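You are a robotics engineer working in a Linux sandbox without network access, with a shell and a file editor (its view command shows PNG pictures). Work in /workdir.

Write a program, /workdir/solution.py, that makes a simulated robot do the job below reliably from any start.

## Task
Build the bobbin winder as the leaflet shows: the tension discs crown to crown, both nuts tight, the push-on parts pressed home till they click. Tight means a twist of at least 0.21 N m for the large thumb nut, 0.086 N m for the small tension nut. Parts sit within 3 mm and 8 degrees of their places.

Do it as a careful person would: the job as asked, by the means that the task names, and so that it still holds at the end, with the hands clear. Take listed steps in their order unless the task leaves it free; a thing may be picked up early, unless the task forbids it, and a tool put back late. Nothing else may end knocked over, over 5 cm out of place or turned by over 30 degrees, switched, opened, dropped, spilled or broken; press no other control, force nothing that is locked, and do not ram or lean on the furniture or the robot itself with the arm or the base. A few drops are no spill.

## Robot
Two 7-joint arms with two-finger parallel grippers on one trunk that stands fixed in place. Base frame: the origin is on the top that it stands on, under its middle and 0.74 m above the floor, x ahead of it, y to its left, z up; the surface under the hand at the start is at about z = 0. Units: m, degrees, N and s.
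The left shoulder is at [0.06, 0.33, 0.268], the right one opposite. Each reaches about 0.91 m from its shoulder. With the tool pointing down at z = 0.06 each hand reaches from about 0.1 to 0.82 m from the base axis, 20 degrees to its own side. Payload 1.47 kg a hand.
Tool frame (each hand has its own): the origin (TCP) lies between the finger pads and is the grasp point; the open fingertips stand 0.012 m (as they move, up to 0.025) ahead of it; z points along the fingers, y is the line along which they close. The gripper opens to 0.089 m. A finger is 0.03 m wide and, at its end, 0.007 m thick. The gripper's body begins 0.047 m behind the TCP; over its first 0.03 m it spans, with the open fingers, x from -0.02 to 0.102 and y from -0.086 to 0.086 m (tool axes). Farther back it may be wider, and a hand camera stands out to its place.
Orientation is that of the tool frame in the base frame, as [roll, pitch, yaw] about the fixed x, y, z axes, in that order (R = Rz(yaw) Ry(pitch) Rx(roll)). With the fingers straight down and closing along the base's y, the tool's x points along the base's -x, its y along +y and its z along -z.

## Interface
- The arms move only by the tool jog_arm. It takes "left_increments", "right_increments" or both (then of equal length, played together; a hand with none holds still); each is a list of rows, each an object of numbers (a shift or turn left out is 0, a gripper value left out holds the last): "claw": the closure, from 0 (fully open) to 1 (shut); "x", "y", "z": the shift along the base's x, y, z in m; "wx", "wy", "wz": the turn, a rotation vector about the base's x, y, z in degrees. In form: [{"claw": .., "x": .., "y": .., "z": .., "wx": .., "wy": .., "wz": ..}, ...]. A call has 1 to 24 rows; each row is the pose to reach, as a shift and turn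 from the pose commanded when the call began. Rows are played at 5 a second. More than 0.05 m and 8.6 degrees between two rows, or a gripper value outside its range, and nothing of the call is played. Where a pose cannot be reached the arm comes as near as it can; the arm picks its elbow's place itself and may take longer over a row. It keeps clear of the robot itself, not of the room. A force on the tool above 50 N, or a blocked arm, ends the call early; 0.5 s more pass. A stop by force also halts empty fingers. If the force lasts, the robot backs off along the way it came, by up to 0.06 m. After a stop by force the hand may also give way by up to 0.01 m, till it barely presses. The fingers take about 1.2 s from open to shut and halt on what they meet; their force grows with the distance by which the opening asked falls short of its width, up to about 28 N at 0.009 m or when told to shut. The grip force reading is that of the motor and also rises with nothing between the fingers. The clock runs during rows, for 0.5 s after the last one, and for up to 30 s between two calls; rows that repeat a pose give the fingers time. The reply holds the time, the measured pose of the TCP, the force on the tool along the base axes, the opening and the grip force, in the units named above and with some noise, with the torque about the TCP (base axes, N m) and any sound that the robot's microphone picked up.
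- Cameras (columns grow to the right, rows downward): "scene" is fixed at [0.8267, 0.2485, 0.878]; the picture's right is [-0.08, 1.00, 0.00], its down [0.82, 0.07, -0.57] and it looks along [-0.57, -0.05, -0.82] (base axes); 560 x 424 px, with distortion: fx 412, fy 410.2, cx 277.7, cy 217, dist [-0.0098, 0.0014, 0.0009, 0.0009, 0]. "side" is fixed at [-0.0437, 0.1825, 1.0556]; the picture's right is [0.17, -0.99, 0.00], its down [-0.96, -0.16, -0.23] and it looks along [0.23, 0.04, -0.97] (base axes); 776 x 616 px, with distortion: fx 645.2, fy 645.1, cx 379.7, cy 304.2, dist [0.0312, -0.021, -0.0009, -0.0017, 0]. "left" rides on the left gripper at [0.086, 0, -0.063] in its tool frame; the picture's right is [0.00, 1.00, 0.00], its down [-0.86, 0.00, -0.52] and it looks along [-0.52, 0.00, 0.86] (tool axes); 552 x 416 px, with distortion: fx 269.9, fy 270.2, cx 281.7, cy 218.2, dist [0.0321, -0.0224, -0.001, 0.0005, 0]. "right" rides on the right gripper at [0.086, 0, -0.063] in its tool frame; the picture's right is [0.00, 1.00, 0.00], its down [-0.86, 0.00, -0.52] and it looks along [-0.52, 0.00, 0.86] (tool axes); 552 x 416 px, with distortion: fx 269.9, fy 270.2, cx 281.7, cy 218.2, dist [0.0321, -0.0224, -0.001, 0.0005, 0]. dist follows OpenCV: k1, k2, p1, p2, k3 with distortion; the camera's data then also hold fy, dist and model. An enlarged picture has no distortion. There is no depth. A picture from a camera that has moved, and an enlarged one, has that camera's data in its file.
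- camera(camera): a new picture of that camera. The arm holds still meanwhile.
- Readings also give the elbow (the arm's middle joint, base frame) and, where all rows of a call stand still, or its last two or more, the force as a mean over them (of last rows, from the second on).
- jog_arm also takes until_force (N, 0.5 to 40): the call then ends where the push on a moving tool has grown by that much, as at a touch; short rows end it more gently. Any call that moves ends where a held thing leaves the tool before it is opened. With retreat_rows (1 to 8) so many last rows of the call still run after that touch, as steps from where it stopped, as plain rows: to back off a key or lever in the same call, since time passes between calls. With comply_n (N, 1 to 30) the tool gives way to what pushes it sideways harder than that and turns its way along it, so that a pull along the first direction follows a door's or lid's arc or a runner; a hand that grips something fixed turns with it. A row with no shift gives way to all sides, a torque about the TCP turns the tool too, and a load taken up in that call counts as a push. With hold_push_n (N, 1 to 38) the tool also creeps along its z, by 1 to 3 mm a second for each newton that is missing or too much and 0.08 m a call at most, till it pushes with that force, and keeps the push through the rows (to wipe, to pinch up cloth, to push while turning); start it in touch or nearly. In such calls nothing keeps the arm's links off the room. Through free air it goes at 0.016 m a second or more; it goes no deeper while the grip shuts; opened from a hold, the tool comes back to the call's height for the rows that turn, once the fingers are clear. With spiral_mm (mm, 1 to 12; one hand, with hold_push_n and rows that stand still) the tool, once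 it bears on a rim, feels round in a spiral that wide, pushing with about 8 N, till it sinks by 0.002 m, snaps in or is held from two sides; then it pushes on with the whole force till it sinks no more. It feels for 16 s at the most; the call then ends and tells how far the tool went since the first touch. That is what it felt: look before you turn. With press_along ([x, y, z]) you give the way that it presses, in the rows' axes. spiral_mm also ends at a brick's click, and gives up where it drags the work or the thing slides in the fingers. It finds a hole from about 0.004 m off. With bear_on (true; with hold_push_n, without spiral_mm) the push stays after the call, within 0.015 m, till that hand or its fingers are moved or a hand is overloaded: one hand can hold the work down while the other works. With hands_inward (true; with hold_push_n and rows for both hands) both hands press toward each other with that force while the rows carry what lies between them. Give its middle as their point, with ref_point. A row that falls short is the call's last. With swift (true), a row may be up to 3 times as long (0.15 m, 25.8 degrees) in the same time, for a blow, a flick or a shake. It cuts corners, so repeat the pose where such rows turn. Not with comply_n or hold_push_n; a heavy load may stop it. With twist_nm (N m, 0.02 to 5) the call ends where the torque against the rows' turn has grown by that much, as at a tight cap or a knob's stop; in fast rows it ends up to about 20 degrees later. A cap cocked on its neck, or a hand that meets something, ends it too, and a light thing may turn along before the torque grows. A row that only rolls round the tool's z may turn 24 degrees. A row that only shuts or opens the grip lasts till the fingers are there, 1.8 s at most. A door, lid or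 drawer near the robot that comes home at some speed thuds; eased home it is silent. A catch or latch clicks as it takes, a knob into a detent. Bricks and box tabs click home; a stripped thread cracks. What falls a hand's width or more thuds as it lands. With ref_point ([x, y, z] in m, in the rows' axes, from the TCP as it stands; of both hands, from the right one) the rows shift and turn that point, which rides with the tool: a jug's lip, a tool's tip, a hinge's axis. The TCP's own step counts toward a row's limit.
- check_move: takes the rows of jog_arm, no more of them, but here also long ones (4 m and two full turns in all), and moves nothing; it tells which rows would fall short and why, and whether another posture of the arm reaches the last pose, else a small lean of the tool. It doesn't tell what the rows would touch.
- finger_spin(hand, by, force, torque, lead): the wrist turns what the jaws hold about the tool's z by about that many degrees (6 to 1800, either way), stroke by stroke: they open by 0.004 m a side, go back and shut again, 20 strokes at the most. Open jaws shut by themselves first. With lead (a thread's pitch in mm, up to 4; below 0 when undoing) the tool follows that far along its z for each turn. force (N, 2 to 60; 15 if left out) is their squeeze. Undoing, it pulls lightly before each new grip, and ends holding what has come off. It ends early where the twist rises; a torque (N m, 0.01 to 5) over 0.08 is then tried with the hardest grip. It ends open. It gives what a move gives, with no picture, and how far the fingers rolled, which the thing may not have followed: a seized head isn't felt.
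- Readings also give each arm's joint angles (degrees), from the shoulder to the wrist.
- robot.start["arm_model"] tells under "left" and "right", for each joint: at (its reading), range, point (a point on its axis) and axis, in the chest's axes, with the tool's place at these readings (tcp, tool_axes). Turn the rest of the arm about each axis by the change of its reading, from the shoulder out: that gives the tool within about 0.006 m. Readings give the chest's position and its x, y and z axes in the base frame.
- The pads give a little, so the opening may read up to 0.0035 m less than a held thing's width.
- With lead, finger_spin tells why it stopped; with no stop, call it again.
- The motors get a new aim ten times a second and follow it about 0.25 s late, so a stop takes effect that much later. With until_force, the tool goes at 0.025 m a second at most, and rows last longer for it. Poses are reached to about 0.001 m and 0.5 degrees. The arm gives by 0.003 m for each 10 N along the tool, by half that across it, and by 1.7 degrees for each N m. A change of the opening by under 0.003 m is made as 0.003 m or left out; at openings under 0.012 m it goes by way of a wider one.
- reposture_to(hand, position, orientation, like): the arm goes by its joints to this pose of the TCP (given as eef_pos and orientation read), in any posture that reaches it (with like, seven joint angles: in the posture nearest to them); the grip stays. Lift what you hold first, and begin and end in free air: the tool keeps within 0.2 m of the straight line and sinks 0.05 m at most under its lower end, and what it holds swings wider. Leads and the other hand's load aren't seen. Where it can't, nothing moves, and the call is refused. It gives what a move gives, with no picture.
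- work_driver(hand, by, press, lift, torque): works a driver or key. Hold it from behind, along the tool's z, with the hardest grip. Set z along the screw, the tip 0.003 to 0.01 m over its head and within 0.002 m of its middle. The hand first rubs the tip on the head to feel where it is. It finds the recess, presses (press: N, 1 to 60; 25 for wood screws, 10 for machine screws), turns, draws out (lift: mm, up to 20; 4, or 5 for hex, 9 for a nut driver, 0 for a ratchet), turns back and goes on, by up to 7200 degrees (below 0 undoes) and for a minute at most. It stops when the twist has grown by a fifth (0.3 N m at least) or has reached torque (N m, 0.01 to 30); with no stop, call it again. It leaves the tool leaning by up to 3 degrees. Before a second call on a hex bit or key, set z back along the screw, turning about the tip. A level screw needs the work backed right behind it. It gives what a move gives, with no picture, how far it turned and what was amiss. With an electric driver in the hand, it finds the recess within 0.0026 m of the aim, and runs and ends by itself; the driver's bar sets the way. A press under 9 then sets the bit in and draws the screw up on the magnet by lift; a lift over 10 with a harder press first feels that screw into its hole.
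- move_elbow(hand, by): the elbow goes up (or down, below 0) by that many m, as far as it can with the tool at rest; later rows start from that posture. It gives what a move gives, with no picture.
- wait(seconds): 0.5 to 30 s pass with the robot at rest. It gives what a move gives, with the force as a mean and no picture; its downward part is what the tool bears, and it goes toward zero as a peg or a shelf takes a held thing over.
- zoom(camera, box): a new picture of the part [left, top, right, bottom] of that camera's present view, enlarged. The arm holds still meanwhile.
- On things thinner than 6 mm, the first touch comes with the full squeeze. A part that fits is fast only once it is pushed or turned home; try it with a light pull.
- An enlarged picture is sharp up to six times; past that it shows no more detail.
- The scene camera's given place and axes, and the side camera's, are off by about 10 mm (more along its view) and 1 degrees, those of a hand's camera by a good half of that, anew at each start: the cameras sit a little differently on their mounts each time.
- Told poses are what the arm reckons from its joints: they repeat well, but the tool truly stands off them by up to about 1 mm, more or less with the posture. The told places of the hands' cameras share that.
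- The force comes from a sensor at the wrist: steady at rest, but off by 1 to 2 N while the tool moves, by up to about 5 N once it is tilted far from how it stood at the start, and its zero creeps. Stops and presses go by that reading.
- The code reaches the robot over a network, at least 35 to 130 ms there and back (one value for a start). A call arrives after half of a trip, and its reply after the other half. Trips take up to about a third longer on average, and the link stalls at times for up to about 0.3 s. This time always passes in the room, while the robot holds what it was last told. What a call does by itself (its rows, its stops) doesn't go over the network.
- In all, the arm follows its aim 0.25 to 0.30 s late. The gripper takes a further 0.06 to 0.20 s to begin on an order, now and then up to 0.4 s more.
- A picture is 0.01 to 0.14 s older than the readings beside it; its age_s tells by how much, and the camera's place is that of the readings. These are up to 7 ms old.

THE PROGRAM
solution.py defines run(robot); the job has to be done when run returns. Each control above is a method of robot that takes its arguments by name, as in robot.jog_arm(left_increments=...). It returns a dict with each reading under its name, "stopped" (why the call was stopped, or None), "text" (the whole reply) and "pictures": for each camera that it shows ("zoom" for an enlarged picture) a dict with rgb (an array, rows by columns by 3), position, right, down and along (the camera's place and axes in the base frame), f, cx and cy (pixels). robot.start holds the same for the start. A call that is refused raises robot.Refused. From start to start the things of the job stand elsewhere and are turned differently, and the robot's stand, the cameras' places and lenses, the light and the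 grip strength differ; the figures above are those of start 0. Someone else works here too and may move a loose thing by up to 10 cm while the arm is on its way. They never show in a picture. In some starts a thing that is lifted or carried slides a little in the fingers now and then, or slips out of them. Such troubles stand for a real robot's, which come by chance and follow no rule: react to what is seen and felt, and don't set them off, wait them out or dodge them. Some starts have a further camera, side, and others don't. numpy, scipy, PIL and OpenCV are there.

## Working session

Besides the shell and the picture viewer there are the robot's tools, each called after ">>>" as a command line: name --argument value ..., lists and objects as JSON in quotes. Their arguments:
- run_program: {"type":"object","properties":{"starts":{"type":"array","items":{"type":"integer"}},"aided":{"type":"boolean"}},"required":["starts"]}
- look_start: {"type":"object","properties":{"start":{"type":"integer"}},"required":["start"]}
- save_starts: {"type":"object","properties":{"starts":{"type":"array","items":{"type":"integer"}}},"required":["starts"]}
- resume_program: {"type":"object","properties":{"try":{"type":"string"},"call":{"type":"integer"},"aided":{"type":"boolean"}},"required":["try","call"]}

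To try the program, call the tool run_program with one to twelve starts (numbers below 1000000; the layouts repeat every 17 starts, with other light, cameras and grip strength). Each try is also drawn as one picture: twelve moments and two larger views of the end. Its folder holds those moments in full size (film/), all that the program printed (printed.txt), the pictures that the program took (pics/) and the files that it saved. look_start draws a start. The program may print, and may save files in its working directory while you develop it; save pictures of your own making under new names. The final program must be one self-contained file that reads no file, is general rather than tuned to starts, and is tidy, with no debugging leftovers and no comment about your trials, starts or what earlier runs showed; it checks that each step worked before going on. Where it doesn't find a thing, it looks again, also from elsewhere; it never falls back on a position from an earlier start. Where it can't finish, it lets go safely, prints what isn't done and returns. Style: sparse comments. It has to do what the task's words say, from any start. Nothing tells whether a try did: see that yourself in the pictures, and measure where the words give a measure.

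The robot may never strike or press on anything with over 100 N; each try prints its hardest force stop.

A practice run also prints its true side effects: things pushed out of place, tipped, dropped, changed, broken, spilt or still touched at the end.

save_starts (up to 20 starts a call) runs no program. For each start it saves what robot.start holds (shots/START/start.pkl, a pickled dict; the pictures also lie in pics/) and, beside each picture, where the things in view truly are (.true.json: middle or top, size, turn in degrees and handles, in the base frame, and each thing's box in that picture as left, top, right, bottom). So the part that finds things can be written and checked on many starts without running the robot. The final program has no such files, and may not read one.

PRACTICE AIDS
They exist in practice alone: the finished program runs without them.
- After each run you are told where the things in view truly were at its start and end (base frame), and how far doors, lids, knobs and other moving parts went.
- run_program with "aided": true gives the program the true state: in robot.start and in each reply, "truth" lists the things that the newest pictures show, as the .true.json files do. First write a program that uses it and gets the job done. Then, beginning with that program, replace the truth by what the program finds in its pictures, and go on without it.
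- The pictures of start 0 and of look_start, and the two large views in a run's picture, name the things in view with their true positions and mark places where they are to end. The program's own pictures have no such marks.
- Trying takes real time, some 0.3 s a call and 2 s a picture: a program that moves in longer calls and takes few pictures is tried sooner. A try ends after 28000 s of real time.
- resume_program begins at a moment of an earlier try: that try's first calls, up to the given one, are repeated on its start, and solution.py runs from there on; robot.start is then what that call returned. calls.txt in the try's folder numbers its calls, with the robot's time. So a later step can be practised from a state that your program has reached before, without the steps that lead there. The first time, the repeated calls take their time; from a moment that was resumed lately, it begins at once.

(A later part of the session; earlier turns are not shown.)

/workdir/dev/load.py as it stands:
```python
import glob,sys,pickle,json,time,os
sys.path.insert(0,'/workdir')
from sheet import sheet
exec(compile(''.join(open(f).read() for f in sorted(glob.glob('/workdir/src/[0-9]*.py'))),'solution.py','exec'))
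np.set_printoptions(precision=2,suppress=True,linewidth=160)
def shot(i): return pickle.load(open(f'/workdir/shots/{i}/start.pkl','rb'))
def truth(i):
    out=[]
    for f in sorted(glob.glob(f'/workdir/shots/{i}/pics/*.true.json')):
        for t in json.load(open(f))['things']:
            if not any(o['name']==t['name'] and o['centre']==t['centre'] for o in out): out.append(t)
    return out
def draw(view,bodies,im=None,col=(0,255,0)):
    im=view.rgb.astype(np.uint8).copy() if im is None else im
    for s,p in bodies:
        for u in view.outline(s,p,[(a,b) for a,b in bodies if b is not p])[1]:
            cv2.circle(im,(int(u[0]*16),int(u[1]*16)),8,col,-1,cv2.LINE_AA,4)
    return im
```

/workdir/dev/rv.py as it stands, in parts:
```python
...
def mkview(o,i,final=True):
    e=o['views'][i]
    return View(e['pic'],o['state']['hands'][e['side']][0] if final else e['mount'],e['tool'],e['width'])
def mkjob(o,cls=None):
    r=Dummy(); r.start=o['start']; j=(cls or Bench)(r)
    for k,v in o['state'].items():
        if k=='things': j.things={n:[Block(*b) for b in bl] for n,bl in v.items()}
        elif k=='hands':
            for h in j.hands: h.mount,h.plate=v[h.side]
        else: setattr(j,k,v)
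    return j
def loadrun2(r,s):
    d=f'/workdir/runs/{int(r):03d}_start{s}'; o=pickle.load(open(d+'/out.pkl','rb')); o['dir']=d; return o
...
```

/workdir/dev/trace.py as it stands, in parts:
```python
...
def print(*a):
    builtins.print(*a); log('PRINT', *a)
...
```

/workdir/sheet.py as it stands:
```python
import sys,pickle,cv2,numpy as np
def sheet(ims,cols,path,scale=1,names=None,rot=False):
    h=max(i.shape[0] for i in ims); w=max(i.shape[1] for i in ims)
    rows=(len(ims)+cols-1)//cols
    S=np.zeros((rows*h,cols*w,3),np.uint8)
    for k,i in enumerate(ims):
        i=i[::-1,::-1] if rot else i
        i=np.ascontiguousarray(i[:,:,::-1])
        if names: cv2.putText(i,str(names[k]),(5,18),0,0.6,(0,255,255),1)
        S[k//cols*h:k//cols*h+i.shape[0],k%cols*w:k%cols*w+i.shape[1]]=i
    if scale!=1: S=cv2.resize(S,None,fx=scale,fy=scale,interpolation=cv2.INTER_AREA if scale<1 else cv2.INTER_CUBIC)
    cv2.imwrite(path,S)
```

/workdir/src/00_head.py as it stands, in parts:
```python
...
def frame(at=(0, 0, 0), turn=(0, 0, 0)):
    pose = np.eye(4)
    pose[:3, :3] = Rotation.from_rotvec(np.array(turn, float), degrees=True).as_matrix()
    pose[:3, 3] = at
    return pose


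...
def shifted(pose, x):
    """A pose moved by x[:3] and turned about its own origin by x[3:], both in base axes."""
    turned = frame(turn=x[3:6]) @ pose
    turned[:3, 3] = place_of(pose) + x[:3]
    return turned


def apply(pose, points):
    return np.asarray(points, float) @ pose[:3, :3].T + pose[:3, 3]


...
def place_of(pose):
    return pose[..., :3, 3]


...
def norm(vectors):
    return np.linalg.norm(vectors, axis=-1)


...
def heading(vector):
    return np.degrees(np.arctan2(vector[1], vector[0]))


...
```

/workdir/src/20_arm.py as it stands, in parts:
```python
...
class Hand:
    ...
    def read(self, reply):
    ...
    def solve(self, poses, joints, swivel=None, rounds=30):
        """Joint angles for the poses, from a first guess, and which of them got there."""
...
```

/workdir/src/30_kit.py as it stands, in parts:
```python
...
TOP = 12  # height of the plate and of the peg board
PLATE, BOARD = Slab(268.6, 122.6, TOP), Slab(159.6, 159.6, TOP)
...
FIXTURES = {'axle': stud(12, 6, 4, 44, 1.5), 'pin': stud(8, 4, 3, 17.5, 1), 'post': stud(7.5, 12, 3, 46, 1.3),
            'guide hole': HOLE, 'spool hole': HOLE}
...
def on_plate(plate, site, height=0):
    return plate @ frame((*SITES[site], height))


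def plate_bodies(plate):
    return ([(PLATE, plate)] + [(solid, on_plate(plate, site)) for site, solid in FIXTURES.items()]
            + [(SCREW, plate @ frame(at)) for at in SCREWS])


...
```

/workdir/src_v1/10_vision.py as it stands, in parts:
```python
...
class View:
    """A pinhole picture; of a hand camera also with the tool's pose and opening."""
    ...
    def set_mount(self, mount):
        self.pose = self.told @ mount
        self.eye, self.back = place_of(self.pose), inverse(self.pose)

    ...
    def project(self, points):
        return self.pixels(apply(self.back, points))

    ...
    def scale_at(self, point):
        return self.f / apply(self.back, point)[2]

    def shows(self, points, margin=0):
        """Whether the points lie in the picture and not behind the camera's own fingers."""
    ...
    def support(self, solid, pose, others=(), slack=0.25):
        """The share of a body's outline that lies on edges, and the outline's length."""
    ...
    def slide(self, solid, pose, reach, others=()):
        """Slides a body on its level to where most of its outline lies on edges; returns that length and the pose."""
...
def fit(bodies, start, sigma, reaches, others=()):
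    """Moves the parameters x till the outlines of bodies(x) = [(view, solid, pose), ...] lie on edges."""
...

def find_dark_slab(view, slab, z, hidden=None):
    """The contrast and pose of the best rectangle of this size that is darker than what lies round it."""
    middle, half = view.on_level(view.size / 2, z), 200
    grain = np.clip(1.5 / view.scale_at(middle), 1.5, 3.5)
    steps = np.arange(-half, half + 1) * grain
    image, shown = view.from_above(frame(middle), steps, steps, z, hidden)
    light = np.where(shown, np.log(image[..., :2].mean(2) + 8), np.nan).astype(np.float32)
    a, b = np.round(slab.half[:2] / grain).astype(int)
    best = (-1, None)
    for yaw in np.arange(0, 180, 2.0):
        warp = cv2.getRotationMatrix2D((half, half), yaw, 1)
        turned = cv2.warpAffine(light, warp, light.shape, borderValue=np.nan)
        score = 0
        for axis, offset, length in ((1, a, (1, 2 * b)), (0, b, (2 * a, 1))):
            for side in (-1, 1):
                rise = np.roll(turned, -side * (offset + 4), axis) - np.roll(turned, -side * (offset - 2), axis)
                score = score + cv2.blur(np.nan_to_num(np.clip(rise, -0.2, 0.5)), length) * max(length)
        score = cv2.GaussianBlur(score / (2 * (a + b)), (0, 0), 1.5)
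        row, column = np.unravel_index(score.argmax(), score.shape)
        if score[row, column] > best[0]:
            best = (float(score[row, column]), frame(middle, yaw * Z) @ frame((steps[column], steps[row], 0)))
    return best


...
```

View /workdir/runs/023_start10/film.png

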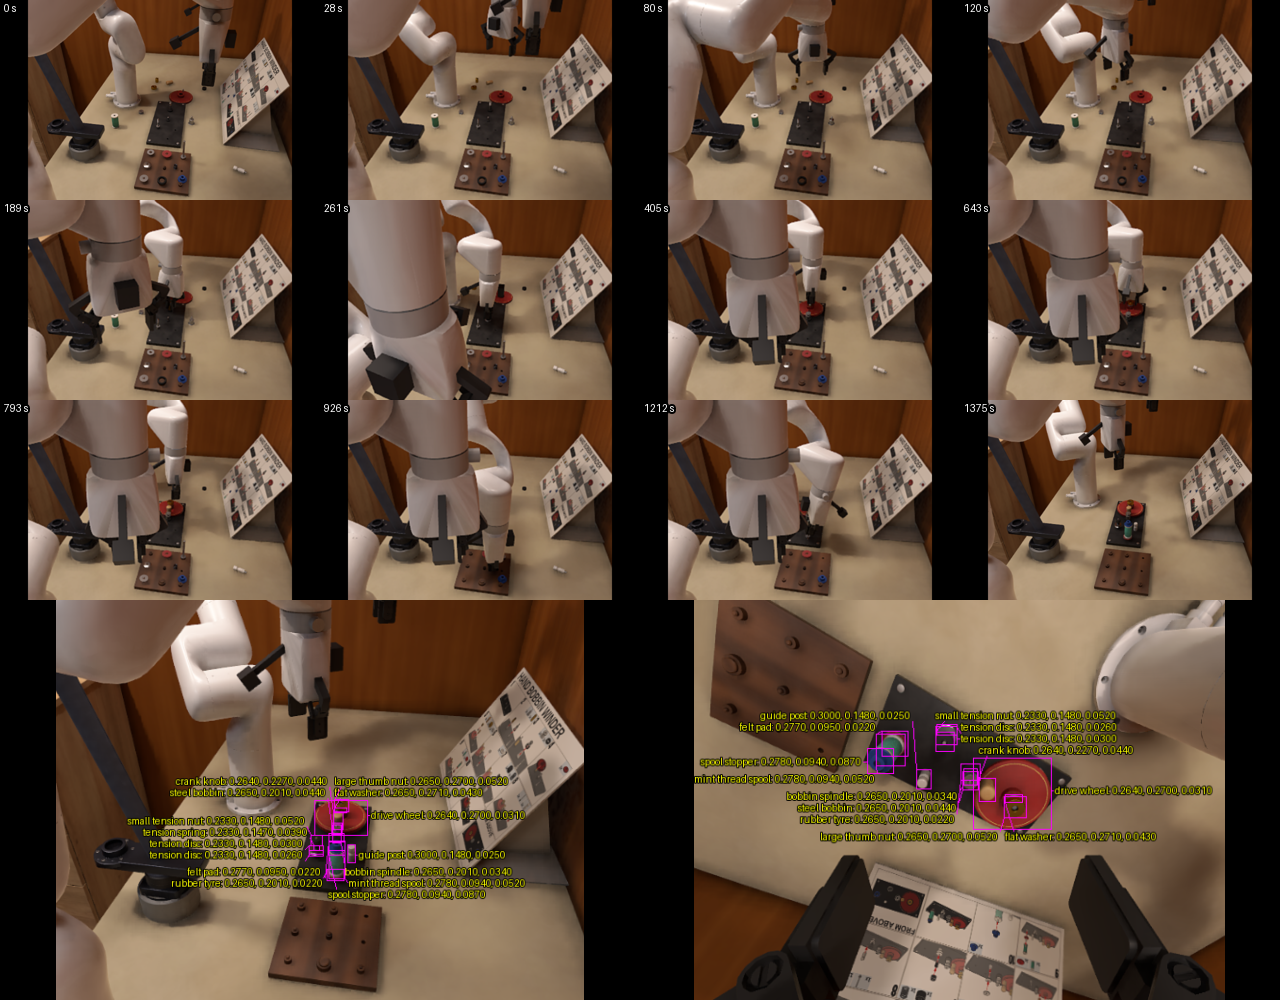

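```bash
cd /workdir/dev; cat > t_conf.py <<'EOF'
from rv import *
import sys
def conf(view):
    c,rough = find_dark_slab(view, PLATE, TOP)
    x = fit(lambda x: [(view, PLATE, shifted(rough, x))], np.zeros(6), [9, 9, 9, 1, 1, 3], [8, 6, 4, 3])
    ways = [shifted(rough, x) @ frame(turn=turn * Z) for turn in (0, 180)]
    scores = [[round(view.support(solid, on_plate(way, site), slack=1.2)[0],2) for site, solid in FIXTURES.items()] for way in ways]
    print('contrast %.2f'%c, place_of(rough).round(), x.round(1), scores, np.mean(scores,1).round(2))
for r,ss in ((23,range(8,17)),(18,range(8))):
  for s in ss:
    o=loadrun2(r,s)
    for i,e in enumerate(o['views'][:4]):
        if e['span']==330: print(r,s,i,end=' '); conf(mkview(o,i,False))
EOF
python3 t_conf.py; cat t_cal.py
```

```text
23 8 0 contrast 0.90 [326. 174.  12.] [-0.8  0.5  3.4  0.1 -0.4  1.2] [[0.02, 0.68, 0.02, 0.02, 0.0], [0.77, 0.87, 0.93, 0.89, 0.96]] [0.15 0.88]
23 9 0 contrast 0.86 [330. 163.  12.] [ 2.8 -0.5 -4.5 -0.6 -0.1 -0.9] [[0.0, 0.75, 0.0, 0.0, 0.01], [0.74, 0.77, 0.86, 1.0, 1.0]] [0.15 0.87]
23 10 0 contrast 0.74 [272. 180.  12.] [-1.9 -7.6 -4.9  0.4 -0.1  0.3] [[0.06, 0.0, 0.01, 0.0, 0.2], [0.02, 0.0, 0.13, 0.02, 0.22]] [0.05 0.08]
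23 10 1 contrast 0.71 [272. 179.  12.] [-2.2 -7.  -5.1  0.2 -0.2  0.4] [[0.07, 0.0, 0.0, 0.01, 0.21], [0.0, 0.0, 0.12, 0.03, 0.13]] [0.06 0.06]
23 10 2 contrast 0.75 [273. 206.  12.] [-2.9 -3.6 -4.7 -0.3 -0.4  0.6] [[0.03, 0.7, 0.0, 0.0, 0.0], [0.26, 0.44, 0.71, 0.42, 0.8]] [0.15 0.53]
23 11 0 contrast 0.93 [264. 192.  12.] [-1.   0.5  5.2 -0.3 -0.7  1.2] [[0.0, 0.7, 0.0, 0.0, 0.0], [0.76, 0.78, 0.92, 1.0, 1.0]] [0.14 0.89]
23 12 0 contrast 0.80 [331. 166.  12.] [-1.  -4.7 -6.4 -0.  -0.4  0.9] [[0.01, 0.67, 0.0, 0.0, 0.0], [0.82, 0.87, 0.88, 1.0, 1.0]] [0.14 0.91]
23 13 0 contrast 0.79 [209. 205.  12.] [ 5.  -4.  -9.6 -0.1  0.1 -0.3] [[0.01, 0.65, 0.07, 0.02, 0.03], [0.72, 0.74, 0.77, 1.0, 1.0]] [0.16 0.85]
23 14 0 contrast 0.82 [329. 167.  12.] [-0.8  4.9 10.8  0.  -0.7  1.4] [[0.01, 0.59, 0.03, 0.0, 0.0], [0.81, 0.76, 0.86, 1.0, 1.0]] [0.13 0.89]
23 15 0 contrast 0.90 [325. 171.  12.] [-2.2  0.4  4.6 -0.3  0.3 -0.7] [[0.01, 0.76, 0.02, 0.0, 0.0], [0.66, 0.74, 0.69, 1.0, 1.0]] [0.16 0.82]
23 16 0 contrast 0.85 [331. 169.  12.] [ 0.1 -4.8 -5.7 -0.  -0.2 -0.9] [[0.03, 0.73, 0.07, 0.16, 0.03], [0.78, 0.89, 0.91, 1.0, 1.0]] [0.2  0.92]
18 0 0 contrast 0.92 [328. 161.  12.] [-1.1 -1.5 -1.6 -0.1 -0.2 -0.3] [[0.02, 0.57, 0.01, 0.01, 0.0], [0.88, 0.8, 0.92, 1.0, 1.0]] [0.12 0.92]
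18 1 0 contrast 0.95 [324. 163.  12.] [ 1.3  2.9  6.1 -0.2 -0.1  0.6] [[0.08, 0.7, 0.12, 0.01, 0.04], [0.74, 0.84, 0.87, 1.0, 1.0]] [0.19 0.89]
18 2 0 contrast 0.93 [327. 160.  12.] [-0.3  0.3  3.5 -0.1 -0.6  0.5] [[0.02, 0.55, 0.05, 0.0, 0.0], [0.74, 0.69, 0.9, 1.0, 1.0]] [0.12 0.87]
18 3 0 contrast 0.83 [311. 199.  12.] [ 5.4 -1.5 -6.8  0.1 -0.2 -0.4] [[0.09, 0.61, 0.12, 0.21, 0.16], [0.64, 0.72, 0.74, 1.0, 1.0]] [0.24 0.82]
18 4 0 contrast 0.53 [123. 150.  12.] [-3.7  1.2  9.2  0.3  0.6  2.1] [[0.0, 0.68, 0.0, 0.0, 0.0], [0.87, 0.83, 0.9, 1.0, 1.0]] [0.14 0.92]
18 5 0 contrast 0.88 [253.  92.  12.] [ 2.1 -1.8 -3.6 -0.4 -0.3 -1. ] [[0.0, 0.61, 0.05, 0.0, 0.0], [0.59, 0.66, 0.65, 1.0, 1.0]] [0.13 0.78]
18 6 0 contrast 0.83 [313. 198.  12.] [-1.7  3.6 11.5  0.9 -0.6  0.8] [[0.04, 0.47, 0.02, 0.01, 0.0], [0.66, 0.72, 0.77, 0.75, 0.89]] [0.11 0.76]
18 7 0 contrast 0.93 [260.  98.  12.] [ 0.5 -0.2  0.  -0.5  0.2 -1.1] [[0.0, 0.61, 0.06, 0.0, 0.0], [0.69, 0.68, 0.68, 1.0, 1.0]] [0.13 0.81]
from rv import *
r=int(sys.argv[1])
for s in map(int,sys.argv[2:]):
    o=loadrun2(r,s); T=truths(o)
    for side,(m,p) in o['state']['hands'].items():
        if p is None: print(s,side,None); continue
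        print(s,side,'mount',place_of(m),turn_between(np.eye(4),m),'plate',place_of(p),round(heading(p[:,0]),2),[ (n,(1000*np.array(T[n]['centre'][:2])-place_of(on_plate(p,site))[:2]).round(1).tolist()) for n,site in (('bush','axle'),('spindle','pin'),('lower disc','post'),('guide post','guide hole'),('spool pin','spool hole')) if n in T and norm(1000*np.array(T[n]['centre'][:2])-place_of(on_plate(p,site))[:2])<9])
```

```bash
cd /workdir/dev; python3 show.py 23 8 4 0.55 0 1 2 3 4 5 6 7 8 9 10 11; cat show.py
```

```text
from rv import *
# show.py run start cols scale idx...
o=loadrun2(sys.argv[1],sys.argv[2]); ids=[int(a) for a in sys.argv[5:]]
sheet([np.asarray(o['views'][i]['pic']['rgb']) for i in ids],int(sys.argv[3]),'/workdir/v/a.png',float(sys.argv[4]),[f"{i} {o['views'][i]['tag']} {o['views'][i]['fn']}" for i in ids])
```

View /workdir/v/a.png

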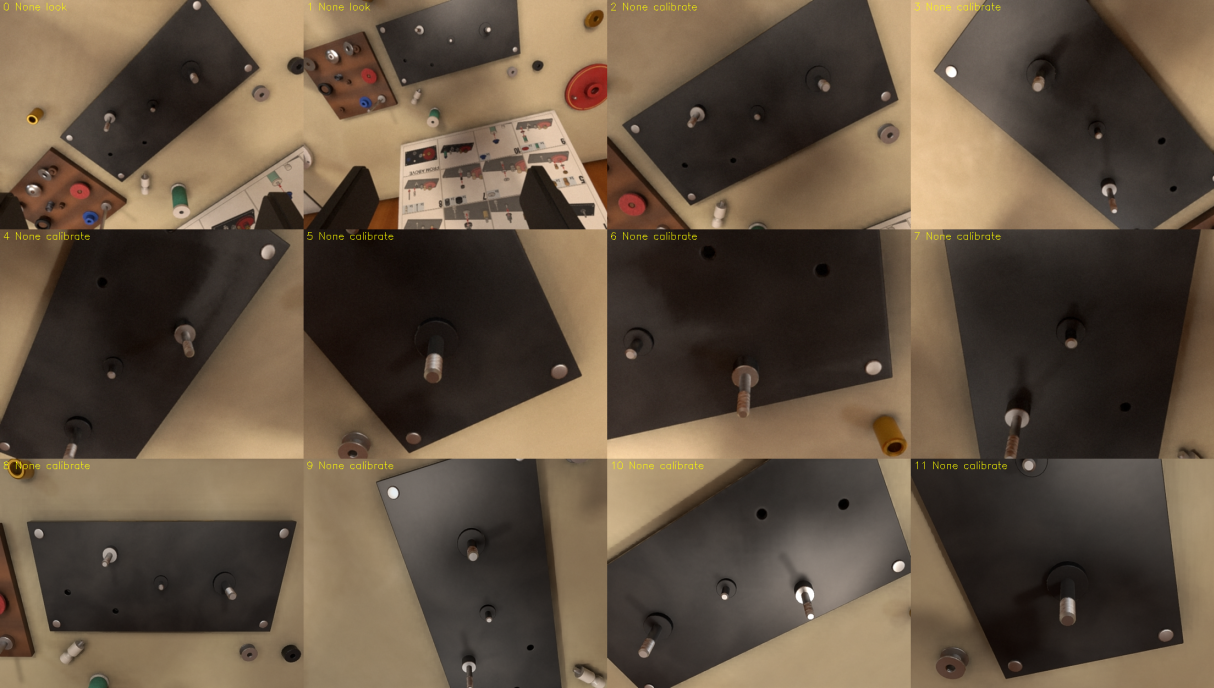

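```bash
cd /workdir/dev; cat load.py; python3 t_cal.py 23 9 10 11 12 13 14 15 16
```

```text
import glob,sys,pickle,json,time,os
sys.path.insert(0,'/workdir')
from sheet import sheet
exec(compile(''.join(open(f).read() for f in sorted(glob.glob('/workdir/src/[0-9]*.py'))),'solution.py','exec'))
np.set_printoptions(precision=2,suppress=True,linewidth=160)
def shot(i): return pickle.load(open(f'/workdir/shots/{i}/start.pkl','rb'))
def truth(i):
    out=[]
    for f in sorted(glob.glob(f'/workdir/shots/{i}/pics/*.true.json')):
        for t in json.load(open(f))['things']:
            if not any(o['name']==t['name'] and o['centre']==t['centre'] for o in out): out.append(t)
    return out
def draw(view,bodies,im=None,col=(0,255,0)):
    im=view.rgb.astype(np.uint8).copy() if im is None else im
    for s,p in bodies:
        for u in view.outline(s,p,[(a,b) for a,b in bodies if b is not p])[1]:
            cv2.circle(im,(int(u[0]*16),int(u[1]*16)),8,col,-1,cv2.LINE_AA,4)
    return im
9 left mount [ 3.12 -0.46 -7.44] [ 0.14 -0.01  0.33] plate [329.07 166.19  12.28] -135.03 [('bush', [-0.6, 0.3]), ('spindle', [-0.5, 0.4]), ('lower disc', [-0.7, -0.1])]
9 right mount [ 1.87 -5.97 14.36] [-0.23  0.02  0.28] plate [328.65 166.29  11.86] -135.12 [('bush', [-0.2, 0.3]), ('spindle', [-0.1, 0.3]), ('lower disc', [-0.2, -0.3])]
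10 left mount [-4.18  2.2  -7.67] [-0.36 -0.08  0.34] plate [264.85 199.94  12.25] -89.98 [('bush', [0.2, 0.1]), ('spindle', [0.2, 0.5]), ('lower disc', [0.1, 0.1]), ('guide post', [0.1, 0.1]), ('spool pin', [0.1, -0.9])]
10 right mount [-0.88  3.49 -5.26] [-0.32 -0.81  0.31] plate [265.38 199.55  11.65] -90.11 [('bush', [-0.5, 0.4]), ('spindle', [-0.4, 0.8]), ('lower disc', [-0.3, 0.4]), ('guide post', [-0.3, 0.5]), ('spool pin', [-0.2, -0.5])]
11 left mount [3.04 0.53 4.19] [-0.23  0.65 -0.53] plate [265.5  199.49  13.08] -90.05 [('bush', [-0.6, 0.5]), ('spindle', [-0.5, 0.9]), ('lower disc', [-0.5, 0.5]), ('guide post', [-0.5, 0.5]), ('spool pin', [-1.4, 0.5])]
11 right mount [ 1.35 -4.9  -3.68] [-0.15  0.18  0.07] plate [264.71 199.87  11.85] -89.97 [('bush', [0.3, 0.1]), ('spindle', [0.3, 0.5]), ('lower disc', [0.3, 0.1]), ('guide post', [0.3, 0.1]), ('spool pin', [-0.8, 0.1])]
12 left mount [-1.63  0.69 -9.53] [ 0.15  0.05 -0.  ] plate [328.79 166.03  11.96] -135.15 [('bush', [0.6, -0.4]), ('spindle', [-0.2, 0.5])]
12 right mount [ 5.7  -5.22 10.03] [-0.78  0.5  -0.08] plate [329.55 165.67  11.57] -135.09 [('bush', [-0.1, -0.1]), ('spindle', [-1.0, 0.9])]
13 left mount [ -2.38   0.13 -10.06] [-0.86  0.27 -0.23] plate [215.46 200.42  12.28] -89.96 [('bush', [-0.4, -0.4]), ('spindle', [-0.5, -0.0]), ('lower disc', [-0.5, -0.4]), ('guide post', [-0.5, -0.4]), ('spool pin', [-1.5, -0.4])]
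13 right mount [  8.32  -2.16 -10.31] [-0.19  0.26  0.26] plate [214.84 200.04  11.74] -89.9 [('bush', [0.3, -0.0]), ('spindle', [0.2, 0.4]), ('lower disc', [0.1, 0.0]), ('guide post', [0.1, -0.1]), ('spool pin', [-1.0, -0.1])]
14 left mount [ 3.57 -1.88 11.18] [-0.2  -0.47  0.12] plate [329.1  166.35  12.18] -134.97 [('bush', [-0.6, 0.1]), ('spindle', [-0.5, 0.2]), ('lower disc', [-0.7, -0.2]), ('guide post', [-0.1, 0.2]), ('spool pin', [-0.4, 0.4])]
14 right mount [-2.02 -4.08 -7.96] [ 0.18 -0.4   0.4 ] plate [329.31 165.91  11.78] -135.0 [('bush', [-0.8, 0.6]), ('spindle', [-0.7, 0.7]), ('lower disc', [-0.9, 0.2]), ('guide post', [-0.3, 0.6]), ('spool pin', [-0.6, 0.8])]
15 left mount [-2.25 -0.95  5.06] [-0.43 -0.69  0.14] plate [328.57 166.19  11.98] -135.08 [('bush', [-0.1, 0.4]), ('spindle', [0.0, -0.6]), ('lower disc', [-0.1, -0.1]), ('guide post', [0.5, 0.3]), ('spool pin', [0.3, -0.6])]
15 right mount [-2.93 -6.3  -0.61] [ 0.09  0.14 -0.34] plate [328.53 166.71  12.36] -134.93 [('bush', [0.0, -0.3]), ('spindle', [0.0, -1.1]), ('lower disc', [-0.2, -0.5]), ('guide post', [0.4, -0.2]), ('spool pin', [0.1, -0.9])]
16 left mount [-3.07  1.14 -7.44] [0.   0.15 0.09] plate [328.64 165.92  12.03] -135.02 [('bush', [-0.2, 0.6]), ('spindle', [-0.1, 0.7]), ('lower disc', [0.8, 0.2]), ('guide post', [0.4, 0.6]), ('spool pin', [0.2, 0.8])]
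16 right mount [ -5.32   0.86 -13.87] [-0.16  0.21  0.78] plate [328.16 166.26  11.95] -134.94 [('bush', [0.4, 0.2]), ('spindle', [0.4, 0.3]), ('lower disc', [1.2, -0.1]), ('guide post', [0.8, 0.3]), ('spool pin', [0.5, 0.5])]
```

```bash
cd /workdir/dev; cat > t_cal2.py <<'EOF'
from rv import *
r,s=int(sys.argv[1]),int(sys.argv[2])
o=loadrun2(r,s); j=mkjob(o,Job); plate=j.plate
print(place_of(plate),heading(plate[:,0]))
ims=[]
for side in ('left','right'):
    allv=[View(e['pic'],np.eye(4),e['tool'],e['width']) for e in o['views'] if e['fn']=='calibrate' and e['side']==side]
    views,x=[],np.zeros(10)
    def bodies(x, first=0):
        listed = plate_bodies(shifted(plate, np.r_[x[6:9], 0, 0, x[9]]))[first:]
        for view in views:
            view.set_mount(frame(x[:3], x[3:6]))
        return [(view, solid, pose) for view in views for solid, pose in listed]
    sigma=np.array([7, 7, 9, 0.8, 0.8, 0.8, 12, 12, 0.05, 3])
    for v in allv:
        views.append(v)
        if len(views)<=3:
            x = fit(bodies, x, sigma, [14, 9, 6, 4, 2.5]); print(side,x.round(1))
    x = fit(lambda x: bodies(x, 1), x, sigma, [2.5, 1.5, 1, 0.7]); print(x.round(1))
    print([round(view.support(solid, pose, slack=0.4)[0],2) for view, solid, pose in bodies(x, 1) if view.shows(place_of(pose))])
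    for v in views[:3]: ims.append(draw(v,[(a,b) for w,a,b in bodies(x) if w is v]))
sheet(ims,3,'/workdir/v/a.png',0.8)
EOF
python3 t_cal2.py 23 8
```

```text
[325.13 174.48  12.  ] -134.79151183684
left [ 0.8 -1.5  2.8  0.  -0.1 -0.1 -2.  -1.9  0.  -0. ]
left [-1.4  0.5  4.1 -0.  -0.1 -0.  -3.6 -5.1  0.  -0.1]
left [ 0.3  3.8  6.6 -0.1 -0.  -0.4 -0.8 -9.   0.   0.3]
[-0.4  4.6  5.9  0.   0.  -0.2 -0.7 -9.1  0.   0.1]
[0.71, 0.58, 0.87, 1.0, 1.0, 0.92, 0.89, 0.92, 0.2, 0.09, 0.24, 0.01, 0.0, 0.07, 0.22, 0.13, 0.15, 0.06, 0.21, 0.39, 0.09, 0.16, 0.09, 0.09, 0.08, 0.03, 0.03, 0.17, 0.12, 0.17, 0.06]
right [-3.3 -0.4 -3.6  0.   0.5  0.4 10.   3.8 -0.  -0.1]
right [ 1.5  4.4 -0.9  0.1 -0.3 -0.2 18.5 -6.6 -0.  -0. ]
right [-1.3  2.4 -2.2  0.1 -0.4 -0.3 14.4 -7.2 -0.   0.1]
[-2.1  2.2 -2.9 -0.1 -0.2 -0.6 14.6 -7.5 -0.   0.3]
[0.76, 0.61, 0.83, 1.0, 1.0, 0.91, 0.93, 0.88, 0.91, 0.11, 0.12, 0.22, 0.0, 0.0, 0.07, 0.0, 0.03, 0.0, 0.02, 0.0, 0.0, 0.16, 0.0, 0.05, 0.08, 0.0, 0.08, 0.02, 0.14, 0.0, 0.0, 0.15, 0.16, 0.0, 0.0, 0.09, 0.0, 0.0]
```

View /workdir/v/a.png

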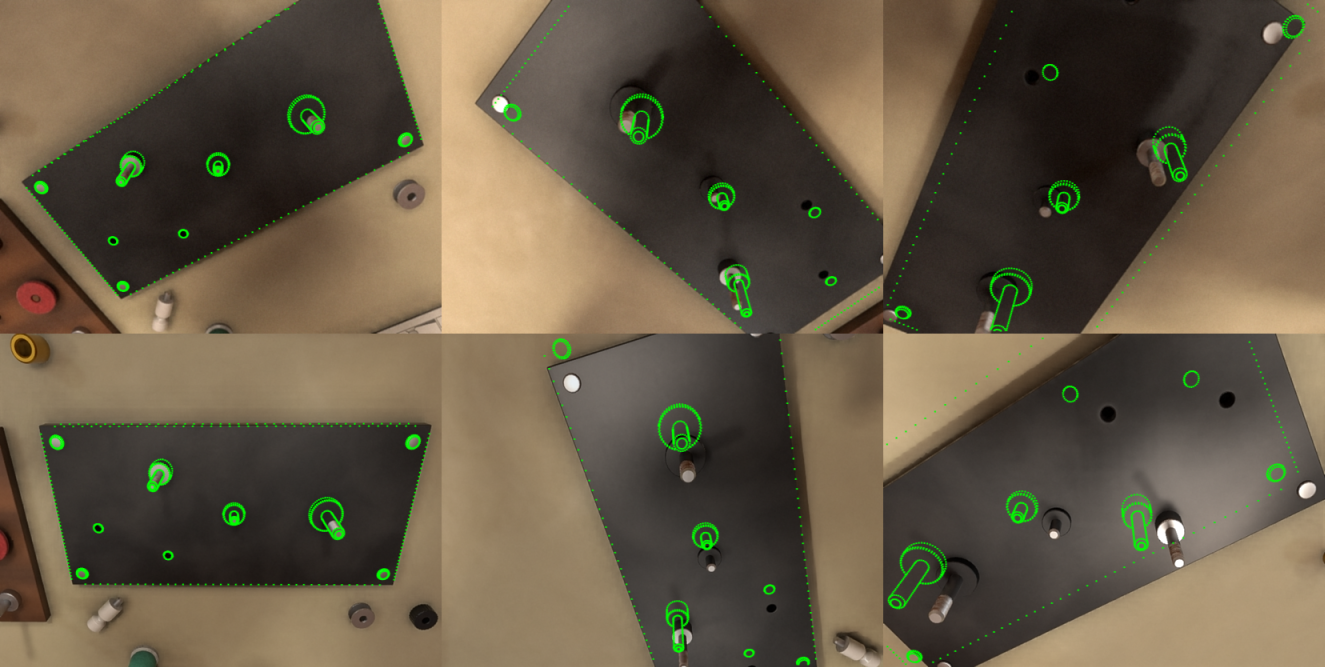

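```bash
cd /workdir; python3 - <<'EOF'
p='src/10_vision.py'; s=open(p).read()
s=s.replace('''def find_dark_slab(view''','''def fit_from_afar(bodies, start, sigma, reach):
    """Like fit, but looks for each body by itself within this reach and goes by those that agree."""
    start, sigma, found = np.array(start, float), np.array(sigma, float), []
    for index, (view, solid, pose) in enumerate(bodies(start)):
        score, pose = view.slide(solid, pose, reach)
        if score > 2:
            found.append((index, view.project(apply(pose, solid.middle)), view.scale_at(place_of(pose))))

    def misses(x):
        now = bodies(x)
        return np.array([(now[i][0].project(apply(now[i][2], now[i][1].middle)) - pixel) / scale
                         for i, pixel, scale in found]).reshape(-1, 2)

    x = start
    for slack in np.geomspace(reach, 1.5, 12):
        miss = misses(x)
        trust = np.repeat(1 / (1 + (norm(miss) / slack) ** 2) ** 2, 2)
        slopes = np.array([(misses(x + 1e-3 * e) - miss).ravel() / 1e-3 for e in np.eye(len(x))])
        x = x - np.linalg.solve(slopes * trust @ slopes.T + np.diag(sigma ** -2),
                                slopes * trust @ miss.ravel() + (x - start) / sigma ** 2)
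    return x


def find_dark_slab(view''')
open(p,'w').write(s)
EOF
cd dev; cat > t_cal2.py <<'EOF'
from rv import *
def run1(r,s,off=None):
  o=loadrun2(r,s); j=mkjob(o,Job); plate=j.plate
  if off is not None: plate=shifted(plate,off)
  for side in ('left','right'):
    views=[View(e['pic'],np.eye(4),e['tool'],e['width']) for e in o['views'] if e['fn']=='calibrate' and e['side']==side]
    if len(views)<3: continue
    x=np.zeros(10); t=time.time()
    def bodies(x, first=1):
        listed = plate_bodies(shifted(plate, np.r_[x[6:9], 0, 0, x[9]]))[first:]
        for view in views:
            view.set_mount(frame(x[:3], x[3:6]))
        return [(view, solid, pose) for view in views for solid, pose in listed]
    sigma=np.array([7, 7, 9, 0.8, 0.8, 0.8, 12, 12, 0.05, 3])
    x0=fit_from_afar(bodies,x,sigma,27)
    x1=fit_from_afar(bodies,x0,sigma,12)
    x = fit(bodies, x1, sigma, [2.5, 1.5, 1, 0.7])
    sup=[view.support(solid, pose, slack=0.4)[0] for view, solid, pose in bodies(x) if view.shows(place_of(pose))]
    print(r,s,side,'d0 %.1f d1 %.1f'%(abs(x0-x).max(),abs(x1-x).max()),x.round(1),'med %.2f'%np.median(sup),'%.1fs'%(time.time()-t))
rng=np.random.default_rng(1)
for r,ss in ((23,range(8,17)),(18,range(8))):
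  for s in ss: run1(r,s,np.r_[rng.normal(0,7,2),0,0,0,rng.normal(0,1)] if s!=8 else None)
EOF
python3 t_cal2.py
```

```text
23 8 left d0 0.6 d1 0.6 [ 4.3  4.6  5.9 -0.  -0.   0.2  3.9 -8.  -0.  -0.3] med 0.82 0.5s
23 8 right d0 0.3 d1 0.5 [-9.1 -4.  -6.6 -0.1 -0.5  0.   4.2 -8.3 -0.  -0.3] med 0.85 0.4s
23 9 left d0 0.4 d1 0.4 [ 3.1 -0.7 -7.1  0.1 -0.   0.3 -2.  -5.8  0.  -0.2] med 0.80 0.4s
23 9 right d0 1.0 d1 0.2 [ 1.9 -6.  14.4 -0.2  0.   0.3 -2.4 -5.8  0.  -0.3] med 0.83 0.4s
23 10 left d0 0.5 d1 0.4 [-4.1  1.9 -7.2 -0.4 -0.1  0.4  8.6 -6.  -0.  -0.3] med 0.83 0.4s
23 10 right d0 0.4 d1 0.3 [-0.9  3.5 -5.3 -0.3 -0.8  0.3  9.1 -6.3 -0.  -0.4] med 0.84 0.4s
23 11 left d0 0.8 d1 0.7 [ 3.   0.   5.3 -0.2  0.7 -0.5  4.5 -4.4  0.  -0.4] med 0.82 0.4s
23 11 right d0 0.4 d1 0.3 [ 1.3 -4.9 -3.7 -0.1  0.2  0.1  3.8 -4.1 -0.  -0.4] med 0.81 0.4s
23 12 left d0 0.4 d1 0.4 [-1.6  0.5 -9.2  0.2  0.   0.  -2.8  0.2 -0.  -0.6] med 0.88 0.4s
23 12 right d0 1.6 d1 0.3 [ 5.7 -5.2 10.  -0.8  0.5 -0.1 -2.1 -0.2  0.  -0.5] med 0.81 0.4s
23 13 left d0 1.1 d1 0.6 [-2.4 -0.1 -9.6 -0.8  0.3 -0.2  5.8  1.5 -0.   0.4] med 0.81 0.4s
23 13 right d0 0.3 d1 0.4 [  8.3  -2.1 -10.3  -0.2   0.3   0.3   5.2   1.1  -0.    0.5] med 0.84 0.4s
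23 14 left d0 0.7 d1 0.4 [ 3.6 -2.1 11.5 -0.2 -0.5  0.1 -4.4  0.2  0.   0.3] med 0.86 0.4s
23 14 right d0 0.2 d1 0.4 [-2.  -4.1 -8.   0.2 -0.4  0.4 -4.2 -0.3 -0.   0.3] med 0.87 0.4s
23 15 left d0 0.6 d1 0.4 [-2.3 -0.8  4.7 -0.4 -0.7  0.1  5.5  1.3  0.  -0.2] med 0.79 0.4s
23 15 right d0 0.4 d1 0.4 [-2.9 -6.2 -0.6  0.1  0.1 -0.4  5.5  1.8  0.   0. ] med 0.84 0.4s
23 16 left d0 0.4 d1 0.7 [-3.   1.1 -7.4  0.   0.1  0.1  2.4 -9.4 -0.  -1.1] med 0.84 0.4s
23 16 right d0 0.4 d1 0.3 [ -5.3   0.9 -13.9  -0.2   0.2   0.8   1.9  -9.1  -0.   -1. ] med 0.85 0.4s
18 0 left d0 0.4 d1 0.1 [ 0.6 -3.7 -7.3  0.2  0.3  0.1 18.4 13.1 -0.   0.3] med 0.84 0.4s
18 0 right d0 0.8 d1 0.2 [-3.5 -4.2 -1.9  0.5  0.4  0.1 19.  13.2 -0.   0. ] med 0.86 0.4s
18 1 left d0 0.7 d1 0.3 [ 1.  -0.2  3.3  0.3  0.4 -0.1  3.  -2.5 -0.  -0.2] med 0.85 0.4s
18 1 right d0 0.5 d1 0.8 [ 1.5 -4.6 -2.2  0.1  0.1 -0.1  2.9 -1.5  0.  -0.2] med 0.86 0.4s
18 2 left d0 0.4 d1 0.6 [  3.2  -5.7  -0.3   0.1  -0.3  -0.4 -15.3   8.6   0.    0.9] med 0.84 0.4s
18 2 right d0 0.7 d1 0.4 [  0.1   0.5   3.   -0.3   0.3   0.4 -14.9   7.8   0.    0.5] med 0.85 0.4s
18 3 left d0 0.8 d1 0.4 [  3.8  -0.3  -7.4  -0.2  -0.2  -0.1 -14.4  -4.   -0.   -1.2] med 0.83 0.4s
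18 3 right d0 0.5 d1 0.5 [ -1.    0.1  -0.2   0.5  -0.1   0.1 -14.3  -4.5  -0.   -0.5] med 0.88 0.4s
18 4 left d0 0.4 d1 0.4 [ 0.2  0.9  7.9  0.3  0.  -0.   3.3 11.2  0.  -0.2] med 0.88 0.4s
18 4 right d0 0.3 d1 0.4 [ -2.7  -5.3 -14.1  -0.7   0.3  -0.    3.6  11.5  -0.   -0.3] med 0.87 0.4s
18 5 left d0 0.2 d1 0.2 [ 5.4  2.8 -3.2  0.2  0.1 -0.  -1.3  9.2 -0.   1.2] med 0.84 0.4s
18 5 right d0 0.4 d1 0.3 [  3.7  -2.2 -10.   -0.3   0.    0.1  -0.8   8.6  -0.    0.7] med 0.88 0.4s
18 6 left d0 0.9 d1 0.4 [ 7.4 -1.9  9.3  0.1 -0.3 -0.5  0.8  6.3  0.   0.8] med 0.81 0.4s
18 6 right d0 0.8 d1 0.3 [-1.7 -4.3 11.1 -0.6  0.3  0.   0.5  6.6  0.  -0.1] med 0.86 0.4s
18 7 left d0 0.3 d1 0.4 [-5.  -5.1 -2.3 -0.5  0.2  0.3 -0.7 -0.8  0.   1. ] med 0.84 0.4s
18 7 right d0 0.3 d1 0.3 [-1.9  5.6 -0.2  0.1 -0.6  0.1 -0.7 -0.2 -0.   0.7] med 0.88 0.4s
```

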